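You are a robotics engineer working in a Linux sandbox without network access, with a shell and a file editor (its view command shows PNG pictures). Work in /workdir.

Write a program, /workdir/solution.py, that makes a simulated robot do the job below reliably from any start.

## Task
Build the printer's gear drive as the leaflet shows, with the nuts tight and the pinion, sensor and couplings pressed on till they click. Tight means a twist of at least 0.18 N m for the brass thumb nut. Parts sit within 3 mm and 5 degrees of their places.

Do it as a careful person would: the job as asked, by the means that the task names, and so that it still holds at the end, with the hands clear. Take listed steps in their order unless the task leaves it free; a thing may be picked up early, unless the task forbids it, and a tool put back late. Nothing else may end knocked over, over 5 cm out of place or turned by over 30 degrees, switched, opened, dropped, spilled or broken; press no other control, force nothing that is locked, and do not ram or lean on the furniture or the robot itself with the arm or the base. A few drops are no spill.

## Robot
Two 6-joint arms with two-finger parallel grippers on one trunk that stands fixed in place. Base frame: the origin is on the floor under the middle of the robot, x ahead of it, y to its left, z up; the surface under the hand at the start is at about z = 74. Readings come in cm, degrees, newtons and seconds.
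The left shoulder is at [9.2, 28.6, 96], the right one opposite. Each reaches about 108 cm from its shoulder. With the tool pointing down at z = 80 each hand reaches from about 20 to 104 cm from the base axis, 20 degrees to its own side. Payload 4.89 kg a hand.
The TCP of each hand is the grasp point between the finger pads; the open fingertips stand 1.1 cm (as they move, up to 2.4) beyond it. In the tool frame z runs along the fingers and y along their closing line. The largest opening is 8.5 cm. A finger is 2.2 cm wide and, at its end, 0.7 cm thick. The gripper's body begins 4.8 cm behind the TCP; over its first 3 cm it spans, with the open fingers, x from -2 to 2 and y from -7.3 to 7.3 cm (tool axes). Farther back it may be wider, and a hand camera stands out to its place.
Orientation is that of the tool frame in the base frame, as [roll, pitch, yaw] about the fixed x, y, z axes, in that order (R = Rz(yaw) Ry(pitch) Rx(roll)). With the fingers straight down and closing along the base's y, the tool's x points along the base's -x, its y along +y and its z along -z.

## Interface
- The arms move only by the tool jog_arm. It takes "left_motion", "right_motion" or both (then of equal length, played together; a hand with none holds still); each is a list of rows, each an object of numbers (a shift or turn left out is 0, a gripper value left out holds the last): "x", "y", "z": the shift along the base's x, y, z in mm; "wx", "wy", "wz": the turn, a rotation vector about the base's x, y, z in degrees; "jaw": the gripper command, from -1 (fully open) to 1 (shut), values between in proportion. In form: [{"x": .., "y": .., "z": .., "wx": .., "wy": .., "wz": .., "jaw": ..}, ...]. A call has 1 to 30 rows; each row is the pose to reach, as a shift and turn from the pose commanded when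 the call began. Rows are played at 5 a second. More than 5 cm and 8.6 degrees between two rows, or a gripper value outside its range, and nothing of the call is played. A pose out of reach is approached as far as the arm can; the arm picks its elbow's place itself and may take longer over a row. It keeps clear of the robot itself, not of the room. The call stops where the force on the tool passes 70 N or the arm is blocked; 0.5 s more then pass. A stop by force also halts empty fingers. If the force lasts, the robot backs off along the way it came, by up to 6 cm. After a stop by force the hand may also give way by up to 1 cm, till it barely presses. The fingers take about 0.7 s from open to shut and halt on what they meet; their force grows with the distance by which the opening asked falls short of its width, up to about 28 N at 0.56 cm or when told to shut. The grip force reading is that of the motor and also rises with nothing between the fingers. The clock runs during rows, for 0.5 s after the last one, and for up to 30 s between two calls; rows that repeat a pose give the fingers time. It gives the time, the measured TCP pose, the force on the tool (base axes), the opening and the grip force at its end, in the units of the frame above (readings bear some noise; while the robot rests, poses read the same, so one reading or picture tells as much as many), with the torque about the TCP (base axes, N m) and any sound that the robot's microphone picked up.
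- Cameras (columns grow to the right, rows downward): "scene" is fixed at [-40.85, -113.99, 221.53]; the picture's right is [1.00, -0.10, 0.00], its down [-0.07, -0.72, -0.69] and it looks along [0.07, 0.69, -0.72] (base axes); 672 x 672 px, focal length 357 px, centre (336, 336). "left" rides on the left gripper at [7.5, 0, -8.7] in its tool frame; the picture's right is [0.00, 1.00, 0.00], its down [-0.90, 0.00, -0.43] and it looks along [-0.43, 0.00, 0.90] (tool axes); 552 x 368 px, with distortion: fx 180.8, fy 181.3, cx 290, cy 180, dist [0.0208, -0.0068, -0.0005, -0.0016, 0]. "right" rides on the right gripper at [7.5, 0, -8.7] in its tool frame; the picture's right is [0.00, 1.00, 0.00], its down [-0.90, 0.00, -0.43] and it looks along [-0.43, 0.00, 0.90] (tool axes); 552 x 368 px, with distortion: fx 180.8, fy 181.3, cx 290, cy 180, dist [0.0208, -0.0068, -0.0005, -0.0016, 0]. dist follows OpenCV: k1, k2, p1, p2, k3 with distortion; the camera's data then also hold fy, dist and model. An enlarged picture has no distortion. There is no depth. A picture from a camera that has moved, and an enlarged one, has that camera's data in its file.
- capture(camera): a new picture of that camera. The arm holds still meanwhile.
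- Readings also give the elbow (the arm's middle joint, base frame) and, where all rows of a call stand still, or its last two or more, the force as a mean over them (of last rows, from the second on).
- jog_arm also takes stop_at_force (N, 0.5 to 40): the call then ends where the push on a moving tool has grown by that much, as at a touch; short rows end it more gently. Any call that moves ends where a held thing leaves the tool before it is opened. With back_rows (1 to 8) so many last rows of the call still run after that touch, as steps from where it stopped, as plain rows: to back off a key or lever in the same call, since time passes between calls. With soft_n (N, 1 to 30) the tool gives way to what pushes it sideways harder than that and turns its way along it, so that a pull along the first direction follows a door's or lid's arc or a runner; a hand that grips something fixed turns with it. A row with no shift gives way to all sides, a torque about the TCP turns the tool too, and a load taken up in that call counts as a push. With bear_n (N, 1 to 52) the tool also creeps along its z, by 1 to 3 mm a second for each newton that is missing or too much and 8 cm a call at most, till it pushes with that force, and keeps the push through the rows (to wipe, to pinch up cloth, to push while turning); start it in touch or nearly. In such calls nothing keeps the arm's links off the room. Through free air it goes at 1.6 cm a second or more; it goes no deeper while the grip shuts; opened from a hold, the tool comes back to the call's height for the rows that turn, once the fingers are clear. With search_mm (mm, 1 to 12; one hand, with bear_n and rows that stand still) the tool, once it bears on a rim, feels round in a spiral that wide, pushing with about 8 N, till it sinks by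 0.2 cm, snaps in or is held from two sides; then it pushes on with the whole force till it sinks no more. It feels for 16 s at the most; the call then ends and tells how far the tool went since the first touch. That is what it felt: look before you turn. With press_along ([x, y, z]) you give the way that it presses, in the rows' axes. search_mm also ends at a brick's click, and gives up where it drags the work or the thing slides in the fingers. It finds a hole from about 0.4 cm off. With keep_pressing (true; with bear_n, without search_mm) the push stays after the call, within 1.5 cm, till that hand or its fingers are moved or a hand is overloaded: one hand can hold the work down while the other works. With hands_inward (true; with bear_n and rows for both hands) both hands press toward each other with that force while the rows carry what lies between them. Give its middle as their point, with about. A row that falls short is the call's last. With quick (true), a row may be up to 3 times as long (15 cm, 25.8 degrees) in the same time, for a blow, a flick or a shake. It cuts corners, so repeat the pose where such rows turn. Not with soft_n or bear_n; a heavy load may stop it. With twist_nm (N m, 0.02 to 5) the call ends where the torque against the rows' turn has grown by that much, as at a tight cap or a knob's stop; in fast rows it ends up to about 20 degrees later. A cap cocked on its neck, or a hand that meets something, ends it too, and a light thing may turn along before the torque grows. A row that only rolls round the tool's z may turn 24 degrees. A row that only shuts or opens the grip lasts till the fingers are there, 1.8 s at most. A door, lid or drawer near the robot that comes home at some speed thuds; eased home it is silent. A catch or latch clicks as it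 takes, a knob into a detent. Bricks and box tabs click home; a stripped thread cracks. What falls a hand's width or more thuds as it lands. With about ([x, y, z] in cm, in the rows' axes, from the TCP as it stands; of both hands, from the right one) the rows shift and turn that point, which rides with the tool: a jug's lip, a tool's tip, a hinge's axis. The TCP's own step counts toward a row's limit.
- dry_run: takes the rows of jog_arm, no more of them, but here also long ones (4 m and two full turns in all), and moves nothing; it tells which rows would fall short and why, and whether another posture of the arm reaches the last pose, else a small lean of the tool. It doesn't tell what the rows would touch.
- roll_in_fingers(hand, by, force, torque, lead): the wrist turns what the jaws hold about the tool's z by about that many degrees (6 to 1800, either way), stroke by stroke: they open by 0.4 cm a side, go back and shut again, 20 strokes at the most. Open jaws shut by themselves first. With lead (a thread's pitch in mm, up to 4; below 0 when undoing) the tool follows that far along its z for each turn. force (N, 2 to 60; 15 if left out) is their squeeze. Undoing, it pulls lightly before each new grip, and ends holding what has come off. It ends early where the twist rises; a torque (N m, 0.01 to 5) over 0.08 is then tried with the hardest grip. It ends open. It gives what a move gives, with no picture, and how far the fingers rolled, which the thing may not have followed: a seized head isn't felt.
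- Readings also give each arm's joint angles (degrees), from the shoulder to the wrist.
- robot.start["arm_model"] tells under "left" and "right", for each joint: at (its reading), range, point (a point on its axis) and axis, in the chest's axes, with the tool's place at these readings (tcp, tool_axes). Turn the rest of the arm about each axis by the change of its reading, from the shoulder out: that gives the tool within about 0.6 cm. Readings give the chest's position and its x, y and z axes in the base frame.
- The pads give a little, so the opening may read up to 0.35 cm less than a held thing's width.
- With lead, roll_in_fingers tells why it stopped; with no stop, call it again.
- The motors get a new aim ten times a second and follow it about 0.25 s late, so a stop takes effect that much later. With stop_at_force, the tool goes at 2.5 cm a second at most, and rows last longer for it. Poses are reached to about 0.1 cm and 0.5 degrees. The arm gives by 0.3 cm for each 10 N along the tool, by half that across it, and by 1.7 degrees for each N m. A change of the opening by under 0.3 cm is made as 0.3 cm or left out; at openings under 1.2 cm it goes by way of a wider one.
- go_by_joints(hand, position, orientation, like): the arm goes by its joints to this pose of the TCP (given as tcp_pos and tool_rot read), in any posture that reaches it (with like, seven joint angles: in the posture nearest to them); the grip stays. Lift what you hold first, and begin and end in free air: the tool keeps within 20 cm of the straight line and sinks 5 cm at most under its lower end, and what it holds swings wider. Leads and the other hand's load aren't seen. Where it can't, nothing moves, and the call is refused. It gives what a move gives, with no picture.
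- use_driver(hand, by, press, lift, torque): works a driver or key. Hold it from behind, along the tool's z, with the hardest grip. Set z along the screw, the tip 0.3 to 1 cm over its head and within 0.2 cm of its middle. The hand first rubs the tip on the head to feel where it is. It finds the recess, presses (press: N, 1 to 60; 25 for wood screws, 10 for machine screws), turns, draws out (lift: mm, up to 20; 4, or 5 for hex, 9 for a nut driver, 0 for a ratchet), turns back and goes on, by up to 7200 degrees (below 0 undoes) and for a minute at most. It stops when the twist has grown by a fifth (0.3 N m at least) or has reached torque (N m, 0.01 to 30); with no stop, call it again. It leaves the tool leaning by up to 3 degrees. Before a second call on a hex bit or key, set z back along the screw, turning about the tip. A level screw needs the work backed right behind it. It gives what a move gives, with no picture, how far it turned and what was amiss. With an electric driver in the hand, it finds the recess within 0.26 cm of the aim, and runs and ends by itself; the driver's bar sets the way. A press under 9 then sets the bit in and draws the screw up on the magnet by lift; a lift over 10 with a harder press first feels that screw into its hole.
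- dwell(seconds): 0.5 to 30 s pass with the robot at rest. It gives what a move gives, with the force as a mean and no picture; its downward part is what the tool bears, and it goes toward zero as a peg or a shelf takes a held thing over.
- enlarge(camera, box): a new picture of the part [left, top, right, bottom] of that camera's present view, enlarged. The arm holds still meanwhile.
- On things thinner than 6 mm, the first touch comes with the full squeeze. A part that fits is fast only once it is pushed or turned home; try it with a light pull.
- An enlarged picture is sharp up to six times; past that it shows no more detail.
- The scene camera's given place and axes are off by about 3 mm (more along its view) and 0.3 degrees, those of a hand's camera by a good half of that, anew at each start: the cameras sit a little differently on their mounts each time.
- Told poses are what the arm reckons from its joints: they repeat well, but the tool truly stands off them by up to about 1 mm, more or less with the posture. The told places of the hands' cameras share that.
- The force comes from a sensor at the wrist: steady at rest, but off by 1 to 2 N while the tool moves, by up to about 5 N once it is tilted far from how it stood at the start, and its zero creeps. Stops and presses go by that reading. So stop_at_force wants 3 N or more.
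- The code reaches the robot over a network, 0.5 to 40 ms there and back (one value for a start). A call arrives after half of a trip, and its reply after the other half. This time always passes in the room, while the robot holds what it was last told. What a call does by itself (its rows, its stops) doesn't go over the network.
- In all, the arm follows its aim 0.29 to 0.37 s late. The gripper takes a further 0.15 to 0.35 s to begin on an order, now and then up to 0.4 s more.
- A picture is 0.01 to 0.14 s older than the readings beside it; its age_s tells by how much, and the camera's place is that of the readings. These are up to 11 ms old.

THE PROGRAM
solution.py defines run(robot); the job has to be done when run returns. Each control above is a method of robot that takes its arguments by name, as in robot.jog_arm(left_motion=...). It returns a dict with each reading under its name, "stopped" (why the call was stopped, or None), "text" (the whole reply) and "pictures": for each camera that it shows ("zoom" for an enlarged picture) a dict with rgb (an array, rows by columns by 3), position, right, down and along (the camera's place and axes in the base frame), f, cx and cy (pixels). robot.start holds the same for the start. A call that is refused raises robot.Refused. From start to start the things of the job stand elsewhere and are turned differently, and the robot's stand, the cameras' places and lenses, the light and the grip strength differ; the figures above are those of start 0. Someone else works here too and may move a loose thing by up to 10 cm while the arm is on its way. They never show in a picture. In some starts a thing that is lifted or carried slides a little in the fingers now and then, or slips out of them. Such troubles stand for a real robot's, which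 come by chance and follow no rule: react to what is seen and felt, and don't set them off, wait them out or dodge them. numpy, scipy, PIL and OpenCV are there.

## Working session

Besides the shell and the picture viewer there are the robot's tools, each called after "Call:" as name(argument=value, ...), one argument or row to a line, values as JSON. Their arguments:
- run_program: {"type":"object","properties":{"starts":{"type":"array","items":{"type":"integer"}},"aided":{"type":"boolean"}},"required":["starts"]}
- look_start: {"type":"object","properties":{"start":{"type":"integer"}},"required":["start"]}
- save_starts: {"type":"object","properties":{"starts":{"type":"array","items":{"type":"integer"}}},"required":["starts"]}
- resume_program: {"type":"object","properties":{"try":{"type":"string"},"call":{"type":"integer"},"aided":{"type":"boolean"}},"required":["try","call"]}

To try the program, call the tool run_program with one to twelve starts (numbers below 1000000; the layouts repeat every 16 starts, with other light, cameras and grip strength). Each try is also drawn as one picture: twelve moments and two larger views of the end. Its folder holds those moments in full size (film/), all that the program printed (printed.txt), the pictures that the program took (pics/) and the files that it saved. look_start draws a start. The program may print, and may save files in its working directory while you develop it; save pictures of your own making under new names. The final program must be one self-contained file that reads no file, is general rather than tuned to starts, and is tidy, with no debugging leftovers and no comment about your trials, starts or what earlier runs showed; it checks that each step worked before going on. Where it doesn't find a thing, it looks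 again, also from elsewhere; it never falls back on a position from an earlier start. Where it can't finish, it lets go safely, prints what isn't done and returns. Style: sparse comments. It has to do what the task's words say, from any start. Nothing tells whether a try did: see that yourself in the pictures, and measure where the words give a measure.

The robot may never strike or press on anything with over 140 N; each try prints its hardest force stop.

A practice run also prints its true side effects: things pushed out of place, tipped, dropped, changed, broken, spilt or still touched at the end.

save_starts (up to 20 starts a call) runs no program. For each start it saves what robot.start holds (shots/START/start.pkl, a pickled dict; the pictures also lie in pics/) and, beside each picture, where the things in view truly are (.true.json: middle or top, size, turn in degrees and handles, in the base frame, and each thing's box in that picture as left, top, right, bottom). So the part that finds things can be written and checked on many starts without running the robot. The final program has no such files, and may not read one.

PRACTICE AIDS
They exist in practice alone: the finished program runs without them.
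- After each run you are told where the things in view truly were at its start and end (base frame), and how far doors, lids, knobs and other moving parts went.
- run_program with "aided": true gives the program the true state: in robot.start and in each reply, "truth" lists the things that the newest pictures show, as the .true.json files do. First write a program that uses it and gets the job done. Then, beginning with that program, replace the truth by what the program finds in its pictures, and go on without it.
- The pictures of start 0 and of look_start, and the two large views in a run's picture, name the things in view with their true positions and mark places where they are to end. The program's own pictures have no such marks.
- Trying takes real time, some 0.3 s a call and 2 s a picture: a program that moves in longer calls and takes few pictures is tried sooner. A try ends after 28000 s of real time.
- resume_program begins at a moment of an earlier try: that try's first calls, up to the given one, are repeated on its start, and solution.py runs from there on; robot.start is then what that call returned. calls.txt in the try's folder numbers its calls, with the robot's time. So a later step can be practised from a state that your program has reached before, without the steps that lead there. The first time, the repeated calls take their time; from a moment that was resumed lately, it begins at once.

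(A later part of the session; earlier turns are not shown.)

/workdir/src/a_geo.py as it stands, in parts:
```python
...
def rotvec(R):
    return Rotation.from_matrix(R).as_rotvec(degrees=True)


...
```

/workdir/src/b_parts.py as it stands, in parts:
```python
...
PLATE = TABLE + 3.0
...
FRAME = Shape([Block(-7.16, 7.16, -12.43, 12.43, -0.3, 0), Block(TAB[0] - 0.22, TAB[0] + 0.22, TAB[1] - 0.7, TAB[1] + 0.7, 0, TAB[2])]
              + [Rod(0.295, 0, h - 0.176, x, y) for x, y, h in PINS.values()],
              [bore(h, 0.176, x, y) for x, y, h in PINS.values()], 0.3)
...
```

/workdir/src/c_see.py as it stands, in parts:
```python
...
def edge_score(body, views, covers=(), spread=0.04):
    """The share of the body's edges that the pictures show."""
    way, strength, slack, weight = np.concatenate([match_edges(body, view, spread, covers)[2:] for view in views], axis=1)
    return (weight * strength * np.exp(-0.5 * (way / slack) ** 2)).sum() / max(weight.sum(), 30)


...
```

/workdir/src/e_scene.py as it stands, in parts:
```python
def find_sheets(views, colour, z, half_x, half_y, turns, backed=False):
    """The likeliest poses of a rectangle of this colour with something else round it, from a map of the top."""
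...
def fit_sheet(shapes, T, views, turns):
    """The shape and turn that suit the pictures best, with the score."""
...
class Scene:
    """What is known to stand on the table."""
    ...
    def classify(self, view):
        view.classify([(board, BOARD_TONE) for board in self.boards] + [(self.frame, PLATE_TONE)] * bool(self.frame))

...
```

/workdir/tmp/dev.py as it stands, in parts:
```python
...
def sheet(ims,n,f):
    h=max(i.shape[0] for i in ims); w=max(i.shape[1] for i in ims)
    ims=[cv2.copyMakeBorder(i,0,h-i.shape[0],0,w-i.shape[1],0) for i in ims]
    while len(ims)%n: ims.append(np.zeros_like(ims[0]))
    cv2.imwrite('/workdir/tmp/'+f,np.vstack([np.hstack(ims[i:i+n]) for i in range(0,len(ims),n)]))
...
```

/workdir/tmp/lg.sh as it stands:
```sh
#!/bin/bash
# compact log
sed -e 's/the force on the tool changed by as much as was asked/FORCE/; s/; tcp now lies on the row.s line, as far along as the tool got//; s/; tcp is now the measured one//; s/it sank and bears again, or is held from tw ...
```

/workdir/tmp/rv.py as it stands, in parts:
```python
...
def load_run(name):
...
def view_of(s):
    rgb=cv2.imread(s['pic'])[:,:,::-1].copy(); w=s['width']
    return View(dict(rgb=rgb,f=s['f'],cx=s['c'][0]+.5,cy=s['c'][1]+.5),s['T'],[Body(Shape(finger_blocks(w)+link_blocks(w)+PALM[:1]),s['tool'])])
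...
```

View /workdir/tmp/m0.png

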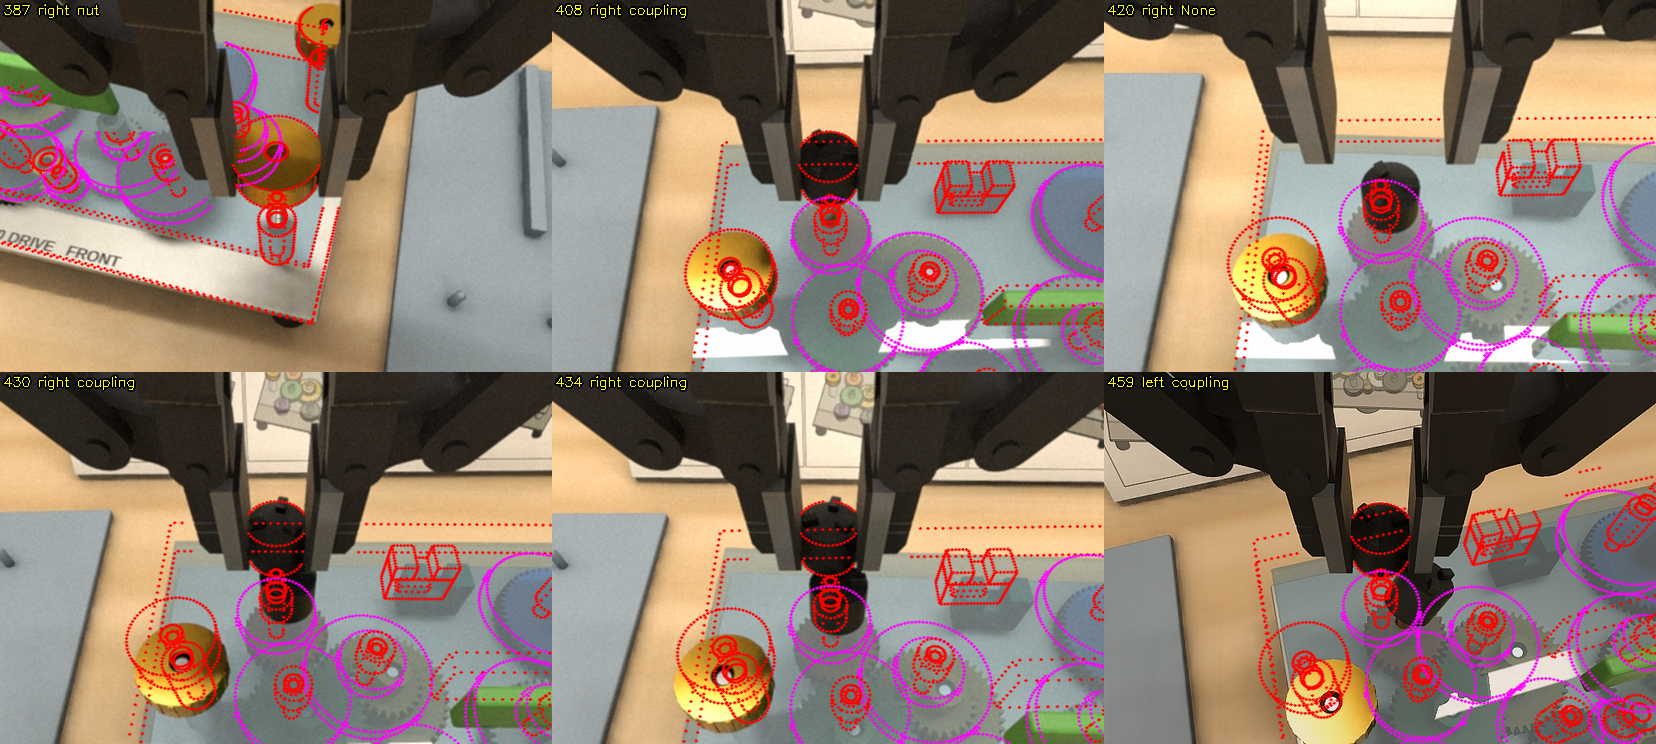

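```bash
cd /workdir/tmp; cat > t15.py <<'EOF'
from rv import *
for r in ('014_start5','014_start0','014_start2'):
    st=load_run(r)[:8]; vs=[view_of(s) for s in st]; sc=Scene()
    for v in vs: sc.classify(v)
    for worth,T in find_sheets(vs,"grey",PLATE,7.2,12.5,range(-90,90,4)):
        score,frame=fit_sheet([FRAME],T,vs,(0,180)); print(r,round(worth,2),T[:3,3],round(score,2),frame.T[:3,3],rotvec(frame.T[:3,:3]),[round(edge_score(frame,[v],spread=.1),2) for v in vs])
    if r.endswith('5'):
        pal=np.random.RandomState(1).randint(0,255,(20,3)).astype(np.uint8); pal[0]=255
        ims=[cv2.resize(i[::-1,::-1],None,fx=.7,fy=.7) for v in (vs[2],vs[3],vs[6],vs[7]) for i in (v.rgb[:,:,::-1],pal[v.labels])]
        sheet(ims,4,'m0.png')
EOF
python3 t15.py;  ./lg.sh 014_start2 | grep -v "stop_at_force': 6} .* w [0-9.]* *$" | grep -B3 -A7 "!!" | cut -c1-180; ./lg.sh 014_start12 | grep -v "stop_at_force': 6} .* w [0-9.]* *$" | grep -A7 "slipped" | cut -c1-180
```

```text
014_start5 0.94 [82. -1. 77.] 0.51 [81.902 -0.996 76.988] [ 0.001 -0.002  0.021] [np.float64(0.0), np.float64(0.0), np.float64(0.22), np.float64(0.43), np.float64(0.0), np.float64(0.0), np.float64(0.73), np.float64(0.73)]
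014_start5 0.66 [102.5 -14.5  77. ] 0.34 [102.497 -14.433  77.002] [-0.    -0.    -0.684] [np.float64(0.0), np.float64(0.36), np.float64(0.31), np.float64(0.0), np.float64(0.0), np.float64(0.0), np.float64(0.42), np.float64(0.0)]
014_start0 0.96 [82.   8.5 77. ] 0.7 [81.829  8.687 77.109] [-0.003  0.002  0.217] [np.float64(0.0), np.float64(0.0), np.float64(0.67), np.float64(0.68), np.float64(0.84), np.float64(0.0), np.float64(0.69), np.float64(0.74)]
014_start0 0.64 [103.5  14.   77. ] 0.34 [103.649  14.051  76.998] [-0.   -0.    0.86] [np.float64(0.0), np.float64(0.0), np.float64(0.46), np.float64(0.0), np.float64(0.0), np.float64(0.39), np.float64(0.3), np.float64(0.0)]
014_start2 0.96 [82. -1. 77.] 0.68 [82.107 -1.222 77.066] [-0.001 -0.001  0.128] [np.float64(0.0), np.float64(0.0), np.float64(0.58), np.float64(0.69), np.float64(0.0), np.float64(0.0), np.float64(0.76), np.float64(0.73)]
014_start2 0.66 [69. 65. 77.] 0.26 [69.042 65.232 77.001] [  0.      0.    -89.999] [np.float64(0.0), np.float64(0.0), np.float64(0.0), np.float64(0.0), np.float64(0.24), np.float64(0.44), np.float64(0.0), np.float64(0.0)]
[209 427s] examine 2 reduction [94.63, 30.22, 75.79] tilt 15 sc 0.72
[209 427s] plan ('left', 'seat', 'cost 4.00 w 1.2 tilt 2 lean 13 tip [0.1, 0.0, 2.24]')
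[213 434s] left {} [95.08, 30.28, 83.08] F [-0.8, -0.7, -0.4] Tz -0.01 w 0.0 the held thing left the tool
[213 434s] !! pick it slipped out of the fingers
[214 436s] left {} [94.92, 30.28, 91.6] F [0.5, -1.5, -0.5] Tz -0.01 w 8.53 left hand out of reach, approached as far as the arm can: row 3 (row 3: joint 3 at its end (1 is at the 
[214 436s] !! travel the arm was stopped on its way
[215 437s] left {} [94.78, 30.33, 92.6] F [-0.7, -0.8, -1.3] Tz -0.02 w 8.53 left hand out of reach, approached as far as the arm can: row 1 (row 1: joint 3 at its end (1 is at the
[215 437s] !! travel the arm was stopped on its way
[217 439s] plan ('left', 'seat', 'cost 2.17 w 1.2 tilt 2 lean 7 tip [0.05, 0.0, 2.07]')
[219 443s] examine 1 reduction [95.11, 30.16, 75.13] tilt 11 sc 0.81
[219 443s] plan ('left', 'seat', 'cost 3.82 w 1.2 tilt 2 lean 13 tip [0.1, 0.0, 2.24]')
[221 448s] examine 2 reduction [95.11, 30.12, 75.72] tilt 11 sc 0.76
[221 448s] plan ('left', 'seat', 'cost 3.70 w 1.2 tilt 2 lean 13 tip [-0.19, 0.0, 2.17]')
[227 460s] frame [81.89, -1.28] -0.19 sc 0.68
[227 460s] load w 1.12 [-0.01, 0.01, 0.02] [0.3, -0.1, -0.1]
--
[351 702s] released [-19.83, 1.13, -1.77] tilt 0
[351 702s] plan ('right', 'seat', 'cost 0.72 w 0.6 tilt 6 lean 0 tip [-1.11, 0.9, 1.1]')
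[353 705s] examine 1 GONE cover [93.34, -35.63, 76.45] tilt 6 sc 0.67
[353 705s] !! pick it isn't where it was seen
[353 705s] plan ('right', 'seat', 'cost 0.71 w 0.6 tilt 0 lean 0 tip [-1.11, 0.9, 1.0]')
[355 709s] examine 1 cover [62.26, 0.08, 76.62] tilt 7 sc 0.80
[355 709s] plan ('right', 'seat', 'cost 2.33 w 0.6 tilt 7 lean 0 tip [-1.11, -1.2, 1.9]')
[357 713s] examine 2 cover [62.26, 0.09, 76.68] tilt 6 sc 0.78
[357 713s] plan ('right', 'seat', 'cost 0.65 w 0.6 tilt 6 lean 0 tip [-1.11, -0.0, 1.0]')
[363 726s] frame [81.81, -1.3] -0.59 sc 0.66
[363 726s] load w 0.6 [-0.02, -0.01, -0.02] [0.2, -0.1, -0.1]
--
[414 1139s] examine 2 nut [59.44, -37.65, 74.75] tilt 0 sc 0.75
[414 1139s] plan ('right', 'seat', 'cost 0.84 w 2.6 tilt 0 lean 0 tip [0.0, 0.0, 0.4]')
[418 1146s] right {} [59.39, -37.6, 80.74] F [0.5, -0.6, -0.8] Tz 0.01 w 0.0 the held thing left the tool
[418 1146s] !! pick it slipped out of the fingers
[420 1148s] plan ('right', 'seat', 'cost 0.83 w 2.6 tilt 0 lean 0 tip [0.0, 0.0, 0.4]')
[422 1151s] examine 1 nut [59.68, -37.37, 74.75] tilt 0 sc 0.86
[422 1151s] plan ('right', 'seat', 'cost 0.87 w 2.6 tilt 0 lean 0 tip [0.0, 0.0, 0.4]')
[424 1152s] examine 2 nut [59.69, -37.39, 74.75] tilt 0 sc 0.76
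[424 1152s] plan ('right', 'seat', 'cost 0.93 w 2.6 tilt 0 lean 0 tip [0.0, 0.0, 0.4]')
[430 1164s] frame [81.68, -1.42] -0.74 sc 0.83
[430 1164s] load w 2.55 [-0.04, -0.01, -0.05] [-0.1, 1.2, 0.0]
[132 242s] !! travel it slipped out of the fingers
[134 244s] plan ('right', 'seat', 'cost 0.50 w 1.2 tilt 2 lean 0 tip [0.0, 0.0, 1.1]')
[136 247s] examine 1 pinion [73.38, -0.07, 75.1] tilt 180 sc 0.89
[136 247s] plan ('right', 'lay', 'cost 11.97 w 1.5 tilt 45 lean 135 tip [-0.18, 0.0, 1.09]')
[138 254s] examine 2 pinion [73.46, -0.08, 75.1] tilt 0 sc 0.73
[138 254s] plan ('right', 'seat', 'cost 1.65 w 1.2 tilt 0 lean 0 tip [0.0, 0.0, 1.0]')
[140 258s] examine 2 pinion [73.44, -0.09, 75.1] tilt 0 sc 0.69
[140 258s] plan ('right', 'seat', 'cost 0.73 w 1.2 tilt 0 lean 0 tip [0.0, 0.0, 1.0]')
--
[225 446s] !! travel it slipped out of the fingers
[227 447s] plan ('left', 'seat', 'cost 2.38 w 1.2 tilt 6 lean 7 tip [0.04, 0.0, 2.17]')
[229 451s] examine 1 bridge [80.51, 38.34, 75.94] tilt 5 sc 0.82
[229 451s] plan ('left', 'seat', 'cost 2.42 w 1.2 tilt 4 lean 7 tip [0.04, 0.0, 2.17]')
[231 454s] examine 2 bridge [80.45, 38.35, 76.04] tilt 7 sc 0.73
[231 454s] plan ('left', 'seat', 'cost 2.46 w 1.2 tilt 3 lean 7 tip [0.05, 0.0, 2.07]')
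[237 466s] frame [86.99, -1.28] 0.11 sc 0.67
[237 466s] load w 1.15 [0.0, 0.01, 0.03] [0.3, 1.0, -0.0]
--
[524 1449s] !! travel it slipped out of the fingers
[526 1451s] plan ('right', 'seat', 'cost 1.11 w 2.6 tilt 4 lean 0 tip [0.0, 0.0, 0.5]')
[528 1454s] examine 1 nut [75.59, -6.77, 74.75] tilt 0 sc 0.85
[528 1454s] plan ('right', 'seat', 'cost 0.86 w 2.6 tilt 0 lean 0 tip [0.0, 0.0, 0.4]')
[530 1457s] examine 2 nut [75.61, -6.77, 74.75] tilt 0 sc 0.83
[530 1457s] plan ('right', 'seat', 'cost 0.98 w 2.6 tilt 0 lean 0 tip [0.0, 0.0, 0.4]')
[536 1468s] frame [86.94, -1.2] -0.28 sc 0.82
[536 1468s] load w 2.6 [-0.03, -0.01, -0.0] [-0.2, 0.8, 0.0]
```

View /workdir/tmp/m0.png

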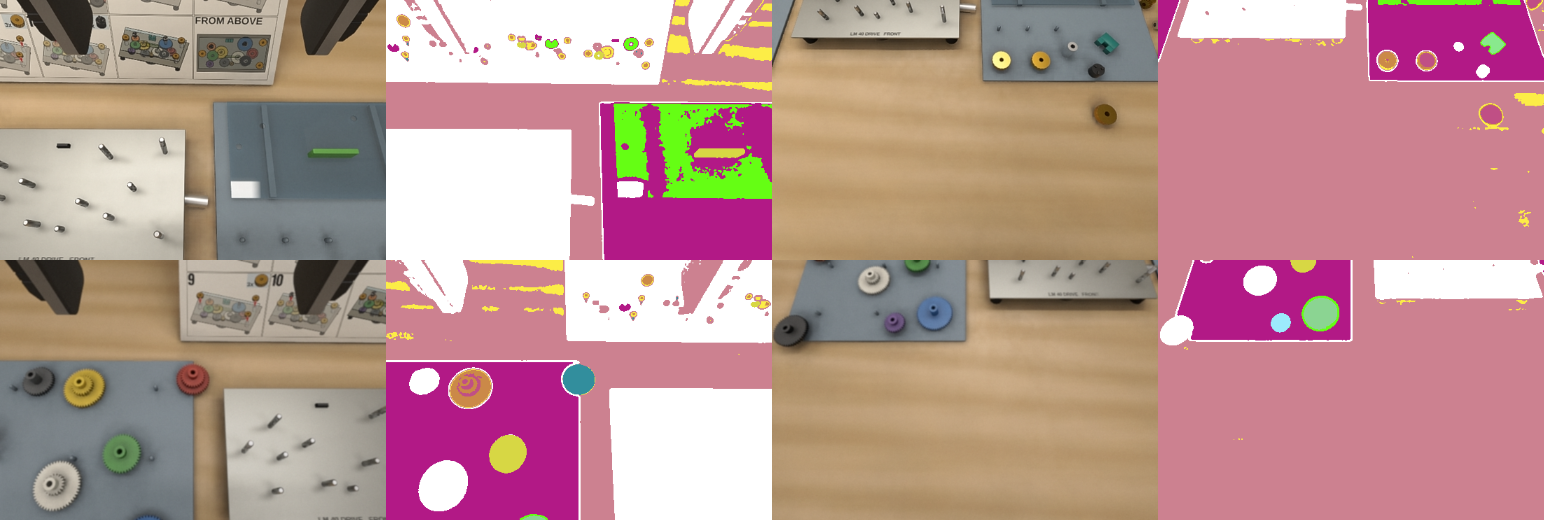

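```bash
cd /workdir/tmp; ./lg.sh 014_start2 | sed -n '/== cover/,/== nut/p' | cut -c1-200 | head -14; python3 rv.py 014_start2 337 339 341 347 355 357
```

```text
[337 675s] == cover studs
[337 675s] plan ('right', 'seat', 'cost 0.66 w 0.6 tilt 6 lean 0 tip [-1.11, 0.9, 1.1]')
[339 678s] examine 1 cover [93.33, -35.63, 76.41] tilt 6 sc 0.69
[339 678s] plan ('right', 'stand', 'cost 7.67 w 0.6 tilt 30 lean 30 tip [-1.11, 1.82, 1.94]')
[341 681s] examine 2 cover [93.32, -35.62, 76.37] tilt 5 sc 0.69
[341 681s] plan ('right', 'stand', 'cost 7.67 w 0.6 tilt 30 lean 30 tip [-1.11, 1.89, 2.07]')
[343 685s] right {'stop_at_force': 6} [90.25, -36.67, 79.6] F [-0.9, 0.0, -1.5] Tz 0.07 w 1.56 
[347 696s] load w 0.6 [-0.05, -0.02, 0.04] [1.0, -1.4, -0.8]
[349 698s] right {'stop_at_force': 3} [60.01, -2.53, 79.55] F [-0.4, 1.4, 0.3] Tz 0.0 w 0.6 FORCE
[351 702s] released [-19.83, 1.13, -1.77] tilt 0
[351 702s] plan ('right', 'seat', 'cost 0.72 w 0.6 tilt 6 lean 0 tip [-1.11, 0.9, 1.1]')
[353 705s] examine 1 GONE cover [93.34, -35.63, 76.45] tilt 6 sc 0.67
[353 705s] !! pick it isn't where it was seen
[353 705s] plan ('right', 'seat', 'cost 0.71 w 0.6 tilt 0 lean 0 tip [-1.11, 0.9, 1.0]')
```

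View /workdir/tmp/m0.png

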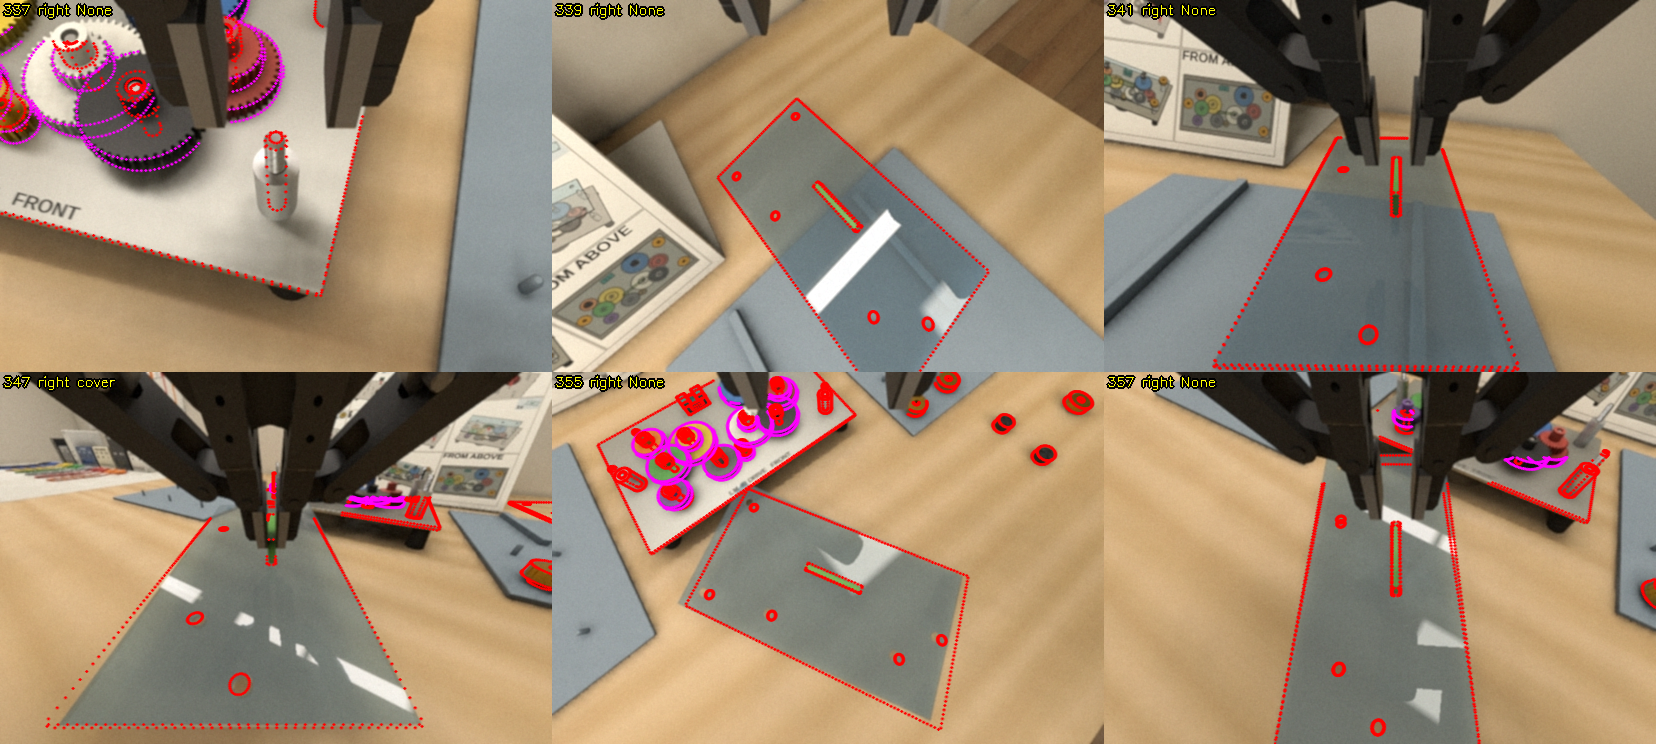

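```bash
cd /workdir && wc -l src/*.py tmp/*.py
```

```text
   207 src/a_geo.py
   103 src/b_parts.py
   169 src/c_see.py
   124 src/d_hand.py
   275 src/e_scene.py
   198 src/f_plan.py
   337 src/g_build.py
    31 tmp/ba.py
    23 tmp/base.py
    28 tmp/c1.py
    16 tmp/c2.py
    37 tmp/col.py
    53 tmp/debug.py
    25 tmp/dev.py
    27 tmp/e1.py
    93 tmp/e2.py
    45 tmp/e2b.py
   113 tmp/e3.py
    68 tmp/e3b.py
    53 tmp/e4.py
    45 tmp/ecommon.py
     4 tmp/ed.py
    51 tmp/fake.py
    29 tmp/mkscenes.py
     6 tmp/mont.py
   109 tmp/old_hand.py
    30 tmp/rv.py
    17 tmp/sv.py
    20 tmp/sv2.py
    14 tmp/t1.py
    15 tmp/t10.py
     7 tmp/t11.py
     7 tmp/t12.py
    19 tmp/t13.py
    30 tmp/t14.py
    10 tmp/t15.py
    43 tmp/t2.py
    17 tmp/t3.py
    10 tmp/t4.py
     4 tmp/t5.py
    10 tmp/t6.py
     7 tmp/t7.py
     7 tmp/t8.py
    12 tmp/t9.py
     3 tmp/x1.py
     8 tmp/x2.py
  2559 total
```

```bash
cd /workdir && cat src/a_geo.py src/b_parts.py
```

```text
"""Builds the printer's gear drive. Lengths are in cm, poses are 4x4 matrices in the base frame."""
import functools
import itertools
import re
from collections import namedtuple

import cv2
import numpy as np
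from scipy.spatial.transform import Rotation

X, Y, Z = np.eye(3)


def unit(v):
    return v / (np.linalg.norm(v, axis=-1, keepdims=True) + 1e-12)


def dot(a, b):
    return (a * b).sum(-1)


def turn(axis, degrees):
    return cv2.Rodrigues(np.radians(degrees) * np.asarray(axis, float))[0]


def rotvec(R):
    return Rotation.from_matrix(R).as_rotvec(degrees=True)


def angle(a, b):
    return np.degrees(np.arccos(np.clip(dot(unit(a), unit(b)), -1, 1)))


def turned(A, B):
    return np.degrees(np.arccos(np.clip(((A[..., :3, :3] * B[..., :3, :3]).sum((-1, -2)) - 1) / 2, -1, 1)))


def swing(a, b):
    """The least turn that takes direction a to direction b."""
    axis = np.cross(a, b)
    if np.linalg.norm(axis) < 1e-6:
        axis = np.cross(a, X if abs(a[0]) < 0.9 else Y)
    return turn(unit(axis), angle(a, b))


def pose(R=np.eye(3), p=(0, 0, 0)):
    T = np.eye(4)
    T[:3, :3], T[:3, 3] = R, p
    return T


def inv(T):
    return pose(T[:3, :3].T, -T[:3, :3].T @ T[:3, 3])


def apply(T, points):
    return np.asarray(points, float) @ T[:3, :3].T + T[:3, 3]


def shifted(T, by):
    return pose(T[:3, :3], T[:3, 3] + by)


def nudged(T, step, pivot):
    """T turned about the pivot by step[:3] (radians) and shifted by step[3:]."""
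    R = cv2.Rodrigues(np.array(step[:3], float))[0]
    return pose(R, pivot - R @ pivot + step[3:]) @ T


def spaced(a, b, gap):
    n = max(1, int(np.ceil(abs(b - a) / gap)))
    return a + (b - a) * (np.arange(n) + 0.5) / n


def circle(n):
    a = (np.arange(n) + 0.5) * 2 * np.pi / n
    return np.c_[np.cos(a), np.sin(a), np.zeros(n)]


class Rod:
    """An upright cylinder, with or without teeth."""

    def __init__(self, r, z0, z1, x=0.0, y=0.0, teeth=False, sharp=True):
        self.r, self.z0, self.z1, self.teeth, self.sharp = r, z0, z1, teeth, sharp
        self.middle = np.array([x, y, (z0 + z1) / 2])
        self.half = np.array([r, r, (z1 - z0) / 2])

    def distance(self, points):
        d = points - self.middle
        a, b = np.hypot(d[:, 0], d[:, 1]) - self.r, np.abs(d[:, 2]) - self.half[2]
        return np.hypot(np.maximum(a, 0), np.maximum(b, 0)) + np.minimum(np.maximum(a, b), 0)

    def hides(self, points, eye, grow):
        p, d = points - self.middle, eye - points + 1e-9
        r, h = self.r + grow - 0.1 * self.teeth, self.half[2] + grow
        a, b = (d[:, :2] ** 2).sum(1), (p[:, :2] * d[:, :2]).sum(1)
        disc = b * b - a * ((p[:, :2] ** 2).sum(1) - r * r)
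        root = np.sqrt(np.maximum(disc, 0))
        t0, t1 = (-h - p[:, 2]) / d[:, 2], (h - p[:, 2]) / d[:, 2]
        near = np.maximum(np.maximum((-b - root) / a, np.minimum(t0, t1)), 0)
        return (disc > 0) & (near < np.minimum(np.minimum((root - b) / a, np.maximum(t0, t1)), 1))

    def corners(self, gap=0.3):
        rim = circle(max(12, int(6.3 * self.r / gap))) * self.r + self.middle
        return np.r_[rim - Z * self.half[2], rim + Z * self.half[2]]

    def surface(self, gap):
        rings = [(self.r, z) for z in np.linspace(-1, 1, int(2 * self.half[2] / gap) + 2)]
        rings += [(r, z) for r in np.arange(self.r - gap, 0, -gap) for z in (-1, 1)]
        return np.concatenate([circle(int(6.3 * r / gap) + 3) * r + self.middle + Z * z * self.half[2] for r, z in rings])

    def edges(self, eye, gap):
        if not self.sharp:
            return np.zeros((0, 7))
        out = [ring_edges(self.middle + Z * self.half[2] * side, self.r - 0.09 * self.teeth, gap, self.teeth) for side in (-1, 1)]
        away = (eye - self.middle) * [1, 1, 0]
        reach = np.linalg.norm(away)
        if reach > 1.5 * self.r:
            for side in (-1, 1):
                p = self.middle + turn(Z, side * np.degrees(np.arccos(self.r / reach))) @ away * self.r / reach
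                steep = reach / np.linalg.norm(eye - self.middle)
                out.append(line_edges(p - Z * self.half[2], p + Z * self.half[2], gap / steep, self.teeth))
        return np.concatenate(out)


class Block:
    def __init__(self, x0, x1, y0, y1, z0, z1):
        self.middle = np.array([x0 + x1, y0 + y1, z0 + z1]) / 2
        self.half = np.abs([x1 - x0, y1 - y0, z1 - z0]) / 2

    def distance(self, points):
        d = np.abs(points - self.middle) - self.half
        return np.sqrt((np.maximum(d, 0) ** 2).sum(1)) + np.minimum(d.max(1), 0)

    def hides(self, points, eye, grow):
        p, d = points - self.middle, eye - points + 1e-9
        t0, t1 = (-self.half - grow - p) / d, (self.half + grow - p) / d
        return np.maximum(np.minimum(t0, t1).max(1), 0) < np.minimum(np.maximum(t0, t1).min(1), 1)

    def corners(self):
        return np.array(list(itertools.product((-1, 1), repeat=3))) * self.half + self.middle

    def surface(self, gap):
        axes = [np.linspace(-1, 1, int(2 * h / gap) + 2) for h in self.half]
        grid = np.stack(np.meshgrid(*axes), -1).reshape(-1, 3)
        return grid[np.abs(grid).max(1) == 1] * self.half + self.middle

    def edges(self, eye, gap):
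        c = self.corners()
        return np.concatenate([line_edges(c[i], c[i | bit], gap) for i in range(8) for bit in (1, 2, 4) if not i & bit])


def ring_edges(middle, r, gap, toothed=False):
    """Edge samples are rows of point, direction and whether the edge is toothed."""
    c = circle(max(12, int(6.3 * r / gap)))
    return np.c_[c * r + middle, -c[:, 1], c[:, 0], c[:, 2], np.full(len(c), float(toothed))]


def line_edges(a, b, gap, toothed=False):
    a, b = np.array(a, float), np.array(b, float)
    t = spaced(0, 1, gap / np.linalg.norm(b - a))[:, None]
    return np.c_[a + t * (b - a), np.tile(unit(b - a), (len(t), 1)), np.full(len(t), float(toothed))]


class Shape:
    """Solids, with the marks (bores, holes, slots) that show on them."""

    def __init__(self, solids, marks=(), gap=0.15):
        self.solids, self.marks, self.gap = solids, list(marks), gap
        self.corners = np.concatenate([s.corners() for s in solids])
        self.middle = (self.corners.min(0) + self.corners.max(0)) / 2
        self.radius = np.linalg.norm(self.corners - self.middle, axis=1).max()
        self.height = self.corners[:, 2].max()


class Body:
    def __init__(self, shape, T):
        self.shape, self.T = shape, T

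    @property
    def middle(self):
        return apply(self.T, self.shape.middle)

    @property
    def axis(self):
        return self.T[:3, 2]

    def corners(self):
        return apply(self.T, self.shape.corners)

    def distance(self, points):
        local = apply(inv(self.T), points)
        return np.min([s.distance(local) for s in self.shape.solids], axis=0)

    def hides(self, points, eye, grow):
        back = inv(self.T)
        local, eye = apply(back, points), apply(back, eye)
        return np.any([s.hides(local, eye, grow) for s in self.shape.solids], axis=0)

    def edges(self, eye, covers=()):
        local_eye = apply(inv(self.T), eye)
        e = np.concatenate([s.edges(local_eye, self.shape.gap) for s in self.shape.solids] + self.shape.marks)
        points = apply(self.T, e[:, :3])
        seen = ~self.hides(points, eye, -0.012)
        for other in covers:
            seen &= ~other.hides(points, eye, 0.06)
        return points[seen], e[seen, 3:6] @ self.T[:3, :3].T, e[seen, 6] > 0


# The frame: x to its back, y to its left, z up from the plate. Pins are (x, y, height).
TABLE = 74.0
PLATE = TABLE + 3.0
PINS = {
    "pinion": (-3.79, 0.0, 1.39), "idler": (-3.34, 2.56, 2.57), "main": (-1.33, -2.07, 2.57),
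    "drum": (3.8, -4.08, 4.07), "step": (0.27, -7.04, 2.57), "bridge": (-2.68, -4.97, 2.57),
    "reduction": (0.62, 4.0, 2.57), "clutch": (-4.03, 7.79, 2.57), "fuser": (2.71, 7.51, 4.07),
    "relay": (-0.74, 6.91, 2.57), "left stud": (0.0, 10.6, 4.47), "back stud": (4.4, -10.22, 4.47),
    "front stud": (-4.4, -10.22, 4.47),
}
STUDS = ("left stud", "back stud", "front stud")
SHAFTS = ("fuser", "drum")
TAB = (5.05, 1.39, 0.43)
PLACES = {**PINS, "tab": TAB, "studs": (0.0, 0.0, 4.47)}
LOWER, UPPER, GEAR_TOP = (0.0, 0.85), (0.95, 1.75), 2.7
SLEEVE_TOP, COVER_TOP = 2.8, 3.1
SEAT_HEIGHTS = {"cover": SLEEVE_TOP, "nut": COVER_TOP, "coupling": 3.15}
PRESSED = ("sensor", "pinion", "coupling")
GEARS = ("idler", "main", "drum", "step", "bridge", "reduction", "clutch", "fuser", "relay")
STEPS = ([("sensor", "tab"), ("pinion", "pinion")] + [(name, name) for name in GEARS] + [("sleeve", stud) for stud in STUDS]
         + [("cover", "studs")] + [("nut", stud) for stud in STUDS] + [("coupling", shaft) for shaft in SHAFTS])
SPINS = np.array([pose(turn(Z, degrees)) for degrees in range(0, 360, 15)])


def bore(z, r=0.31, x=0.0, y=0.0):
    return ring_edges(np.array([x, y, z]), r, 0.07)


def outline(half_x, half_y, z):
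    c = [(-half_x, -half_y, z), (half_x, -half_y, z), (half_x, half_y, z), (-half_x, half_y, z)]
    return [line_edges(c[i - 1], c[i], 0.12) for i in range(4)]


class Kind(Shape):
    """A kind of part: its colour, the range of its brightness against the wood's, and how many the drive has."""

    def __init__(self, name, colour, solids, marks, gap=0.15, count=1, shade=(-9, 9), reversible=False):
        super().__init__(solids, marks, gap)
        self.name, self.colour, self.count, self.shade, self.reversible = name, colour, count, shade, reversible
        self.least_score = 0.45 if colour in ("grey", "yellow") else 0.3
        self.round = isinstance(solids[0], Rod)
        self.coloured = Shape(solids[1:] if name == "cover" else solids)
        self.skin = np.concatenate([s.surface(0.5) for s in solids])
        self.spins = SPINS[::1 if self.round else 24 if name == "cover" else 12]
        self.ends = np.array([np.eye(4), pose(turn(X, 180), Z * self.height)][:1 + reversible])
        self.attitudes = self.families()
        self.centre = np.average([s.middle for s in solids], axis=0, weights=[s.half.prod() for s in solids])
        self.lowest = min(self.lift(family[0]) for family in self.attitudes)

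    def families(self):
        """The ways it may lie, each with its turns about the vertical."""
        if self.name == "cover":
            return [[turn(Z, yaw) for yaw in range(0, 360, 6)]]
        if not self.round:
            faces = [turn(X, 90)] + [turn(Y, tilt) for tilt in (0, 70, 90, 110, 180)]
            return [[turn(Z, yaw) @ face for yaw in range(0, 360, 15)] for face in faces]
        tilts = range(0, 91 if self.reversible else 181, 15)
        return [[turn(axis, tilt) for axis in circle(max(1, round(24 * np.sin(np.radians(tilt)))))] for tilt in tilts]

    def lift(self, R):
        return ((self.centre - self.corners) @ R[2]).max()

    def odds(self, R):
        """How likely it is to rest this way."""
        if R[2, 2] > 0.993:
            return 1.0
        return np.exp((self.lowest - self.lift(R)) / 2.5) * (0.92 if R[2, 2] > -0.5 else 0.8)


def gear(name, colour, lower=None, upper=None, foot=None, **more):
    solids = [Rod(lower, *LOWER, teeth=True) if lower else Rod(foot or 0.6, 0, UPPER[0])]
    if upper:
        solids.append(Rod(upper, *UPPER, teeth=True))
    solids.append(Rod(0.6, UPPER[1] if upper else LOWER[1], GEAR_TOP))
    return Kind(name, colour, solids, [bore(0), bore(GEAR_TOP)], reversible=not (lower or foot), **more)


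KINDS = {kind.name: kind for kind in (
    gear("main", "grey", 2.5, 1.09, shade=(-0.25, 9)), gear("idler", "grey", 1.91, shade=(-1.2, 0)),
    gear("bridge", "grey", None, 2.32, shade=(-9, -0.4)), gear("step", "red", 2.11, 1.42), gear("drum", "blue", 2.7),
    gear("reduction", "yellow", 2.5, 1.27), gear("relay", "green", None, 2.08), gear("fuser", "orange", None, 1.6),
    gear("clutch", "purple", None, 1.52, 1.1),
    Kind("pinion", "yellow", [Rod(0.89, 0, 0.82, teeth=True), Rod(0.6, 0.82, 2.2)], [bore(0), bore(2.2)], 0.12),
    Kind("sensor", "teal", [Block(-0.6, 0.6, -1.3, 1.3, 0, 1.42), Block(-0.6, 0.6, -1.3, -0.41, 1.42, 2.2),
                            Block(-0.6, 0.6, 0.41, 1.3, 1.42, 2.2)], outline(0.25, 0.7, 0)),
    Kind("sleeve", "grey", [Rod(0.705, 0, SLEEVE_TOP)], [bore(0, 0.325), bore(SLEEVE_TOP, 0.325)], 0.12, 3, (-0.8, 9), True),
    Kind("nut", "yellow", [Rod(0.7, 0, 0.48), Rod(1.32, 0.48, 1.5)], [bore(0, 0.33), bore(1.5, 0.33)], 0.12, 3),
    Kind("coupling", "grey", [Rod(0.9, 0, 1.4), Rod(0.6, 1.4, 1.7, sharp=False)], [bore(0)], 0.12, 2, (-9, -0.35)),
    Kind("cover", "green", [Block(-6, 6, -11.8, 11.8, 0, 0.3), Block(-1.41, -0.81, -2.6, 2.6, 0.3, 2.3)],
         [bore(0.3, 0.36, *PINS[name][:2]) for name in STUDS + SHAFTS], 0.3),
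)}
FRAME = Shape([Block(-7.16, 7.16, -12.43, 12.43, -0.3, 0), Block(TAB[0] - 0.22, TAB[0] + 0.22, TAB[1] - 0.7, TAB[1] + 0.7, 0, TAB[2])]
              + [Rod(0.295, 0, h - 0.176, x, y) for x, y, h in PINS.values()],
              [bore(h, 0.176, x, y) for x, y, h in PINS.values()], 0.3)
FEET = Shape([Rod(0.9, TABLE - PLATE, -0.3, x, y) for x in (-6, 6) for y in (-11.3, 11.3)])
BOARD = Block(-12.5, 12.5, -13.5, 13.5, -0.6, 0)
BOARDS = (Shape([BOARD] + [Rod(0.25, 0, 1.2, x, y) for x in (-8.4, 0, 8.4) for y in (-8.83, 0, 8.83)], gap=0.3),
          Shape([BOARD] + [Rod(0.25, 0, 1.2, -4.25, y) for y in (1.6, 6.1, 10.6)]
                + [Block(0.1, 11.8, y - 0.38, y + 0.38, 0, 0.8) for y in (-7.05, 7.05)], gap=0.3))
LEAFLET = Shape([Block(-0.3, 12, -21.3, 21.3, -4, 28.5)])
LEAFLET_LEAN = 20
```

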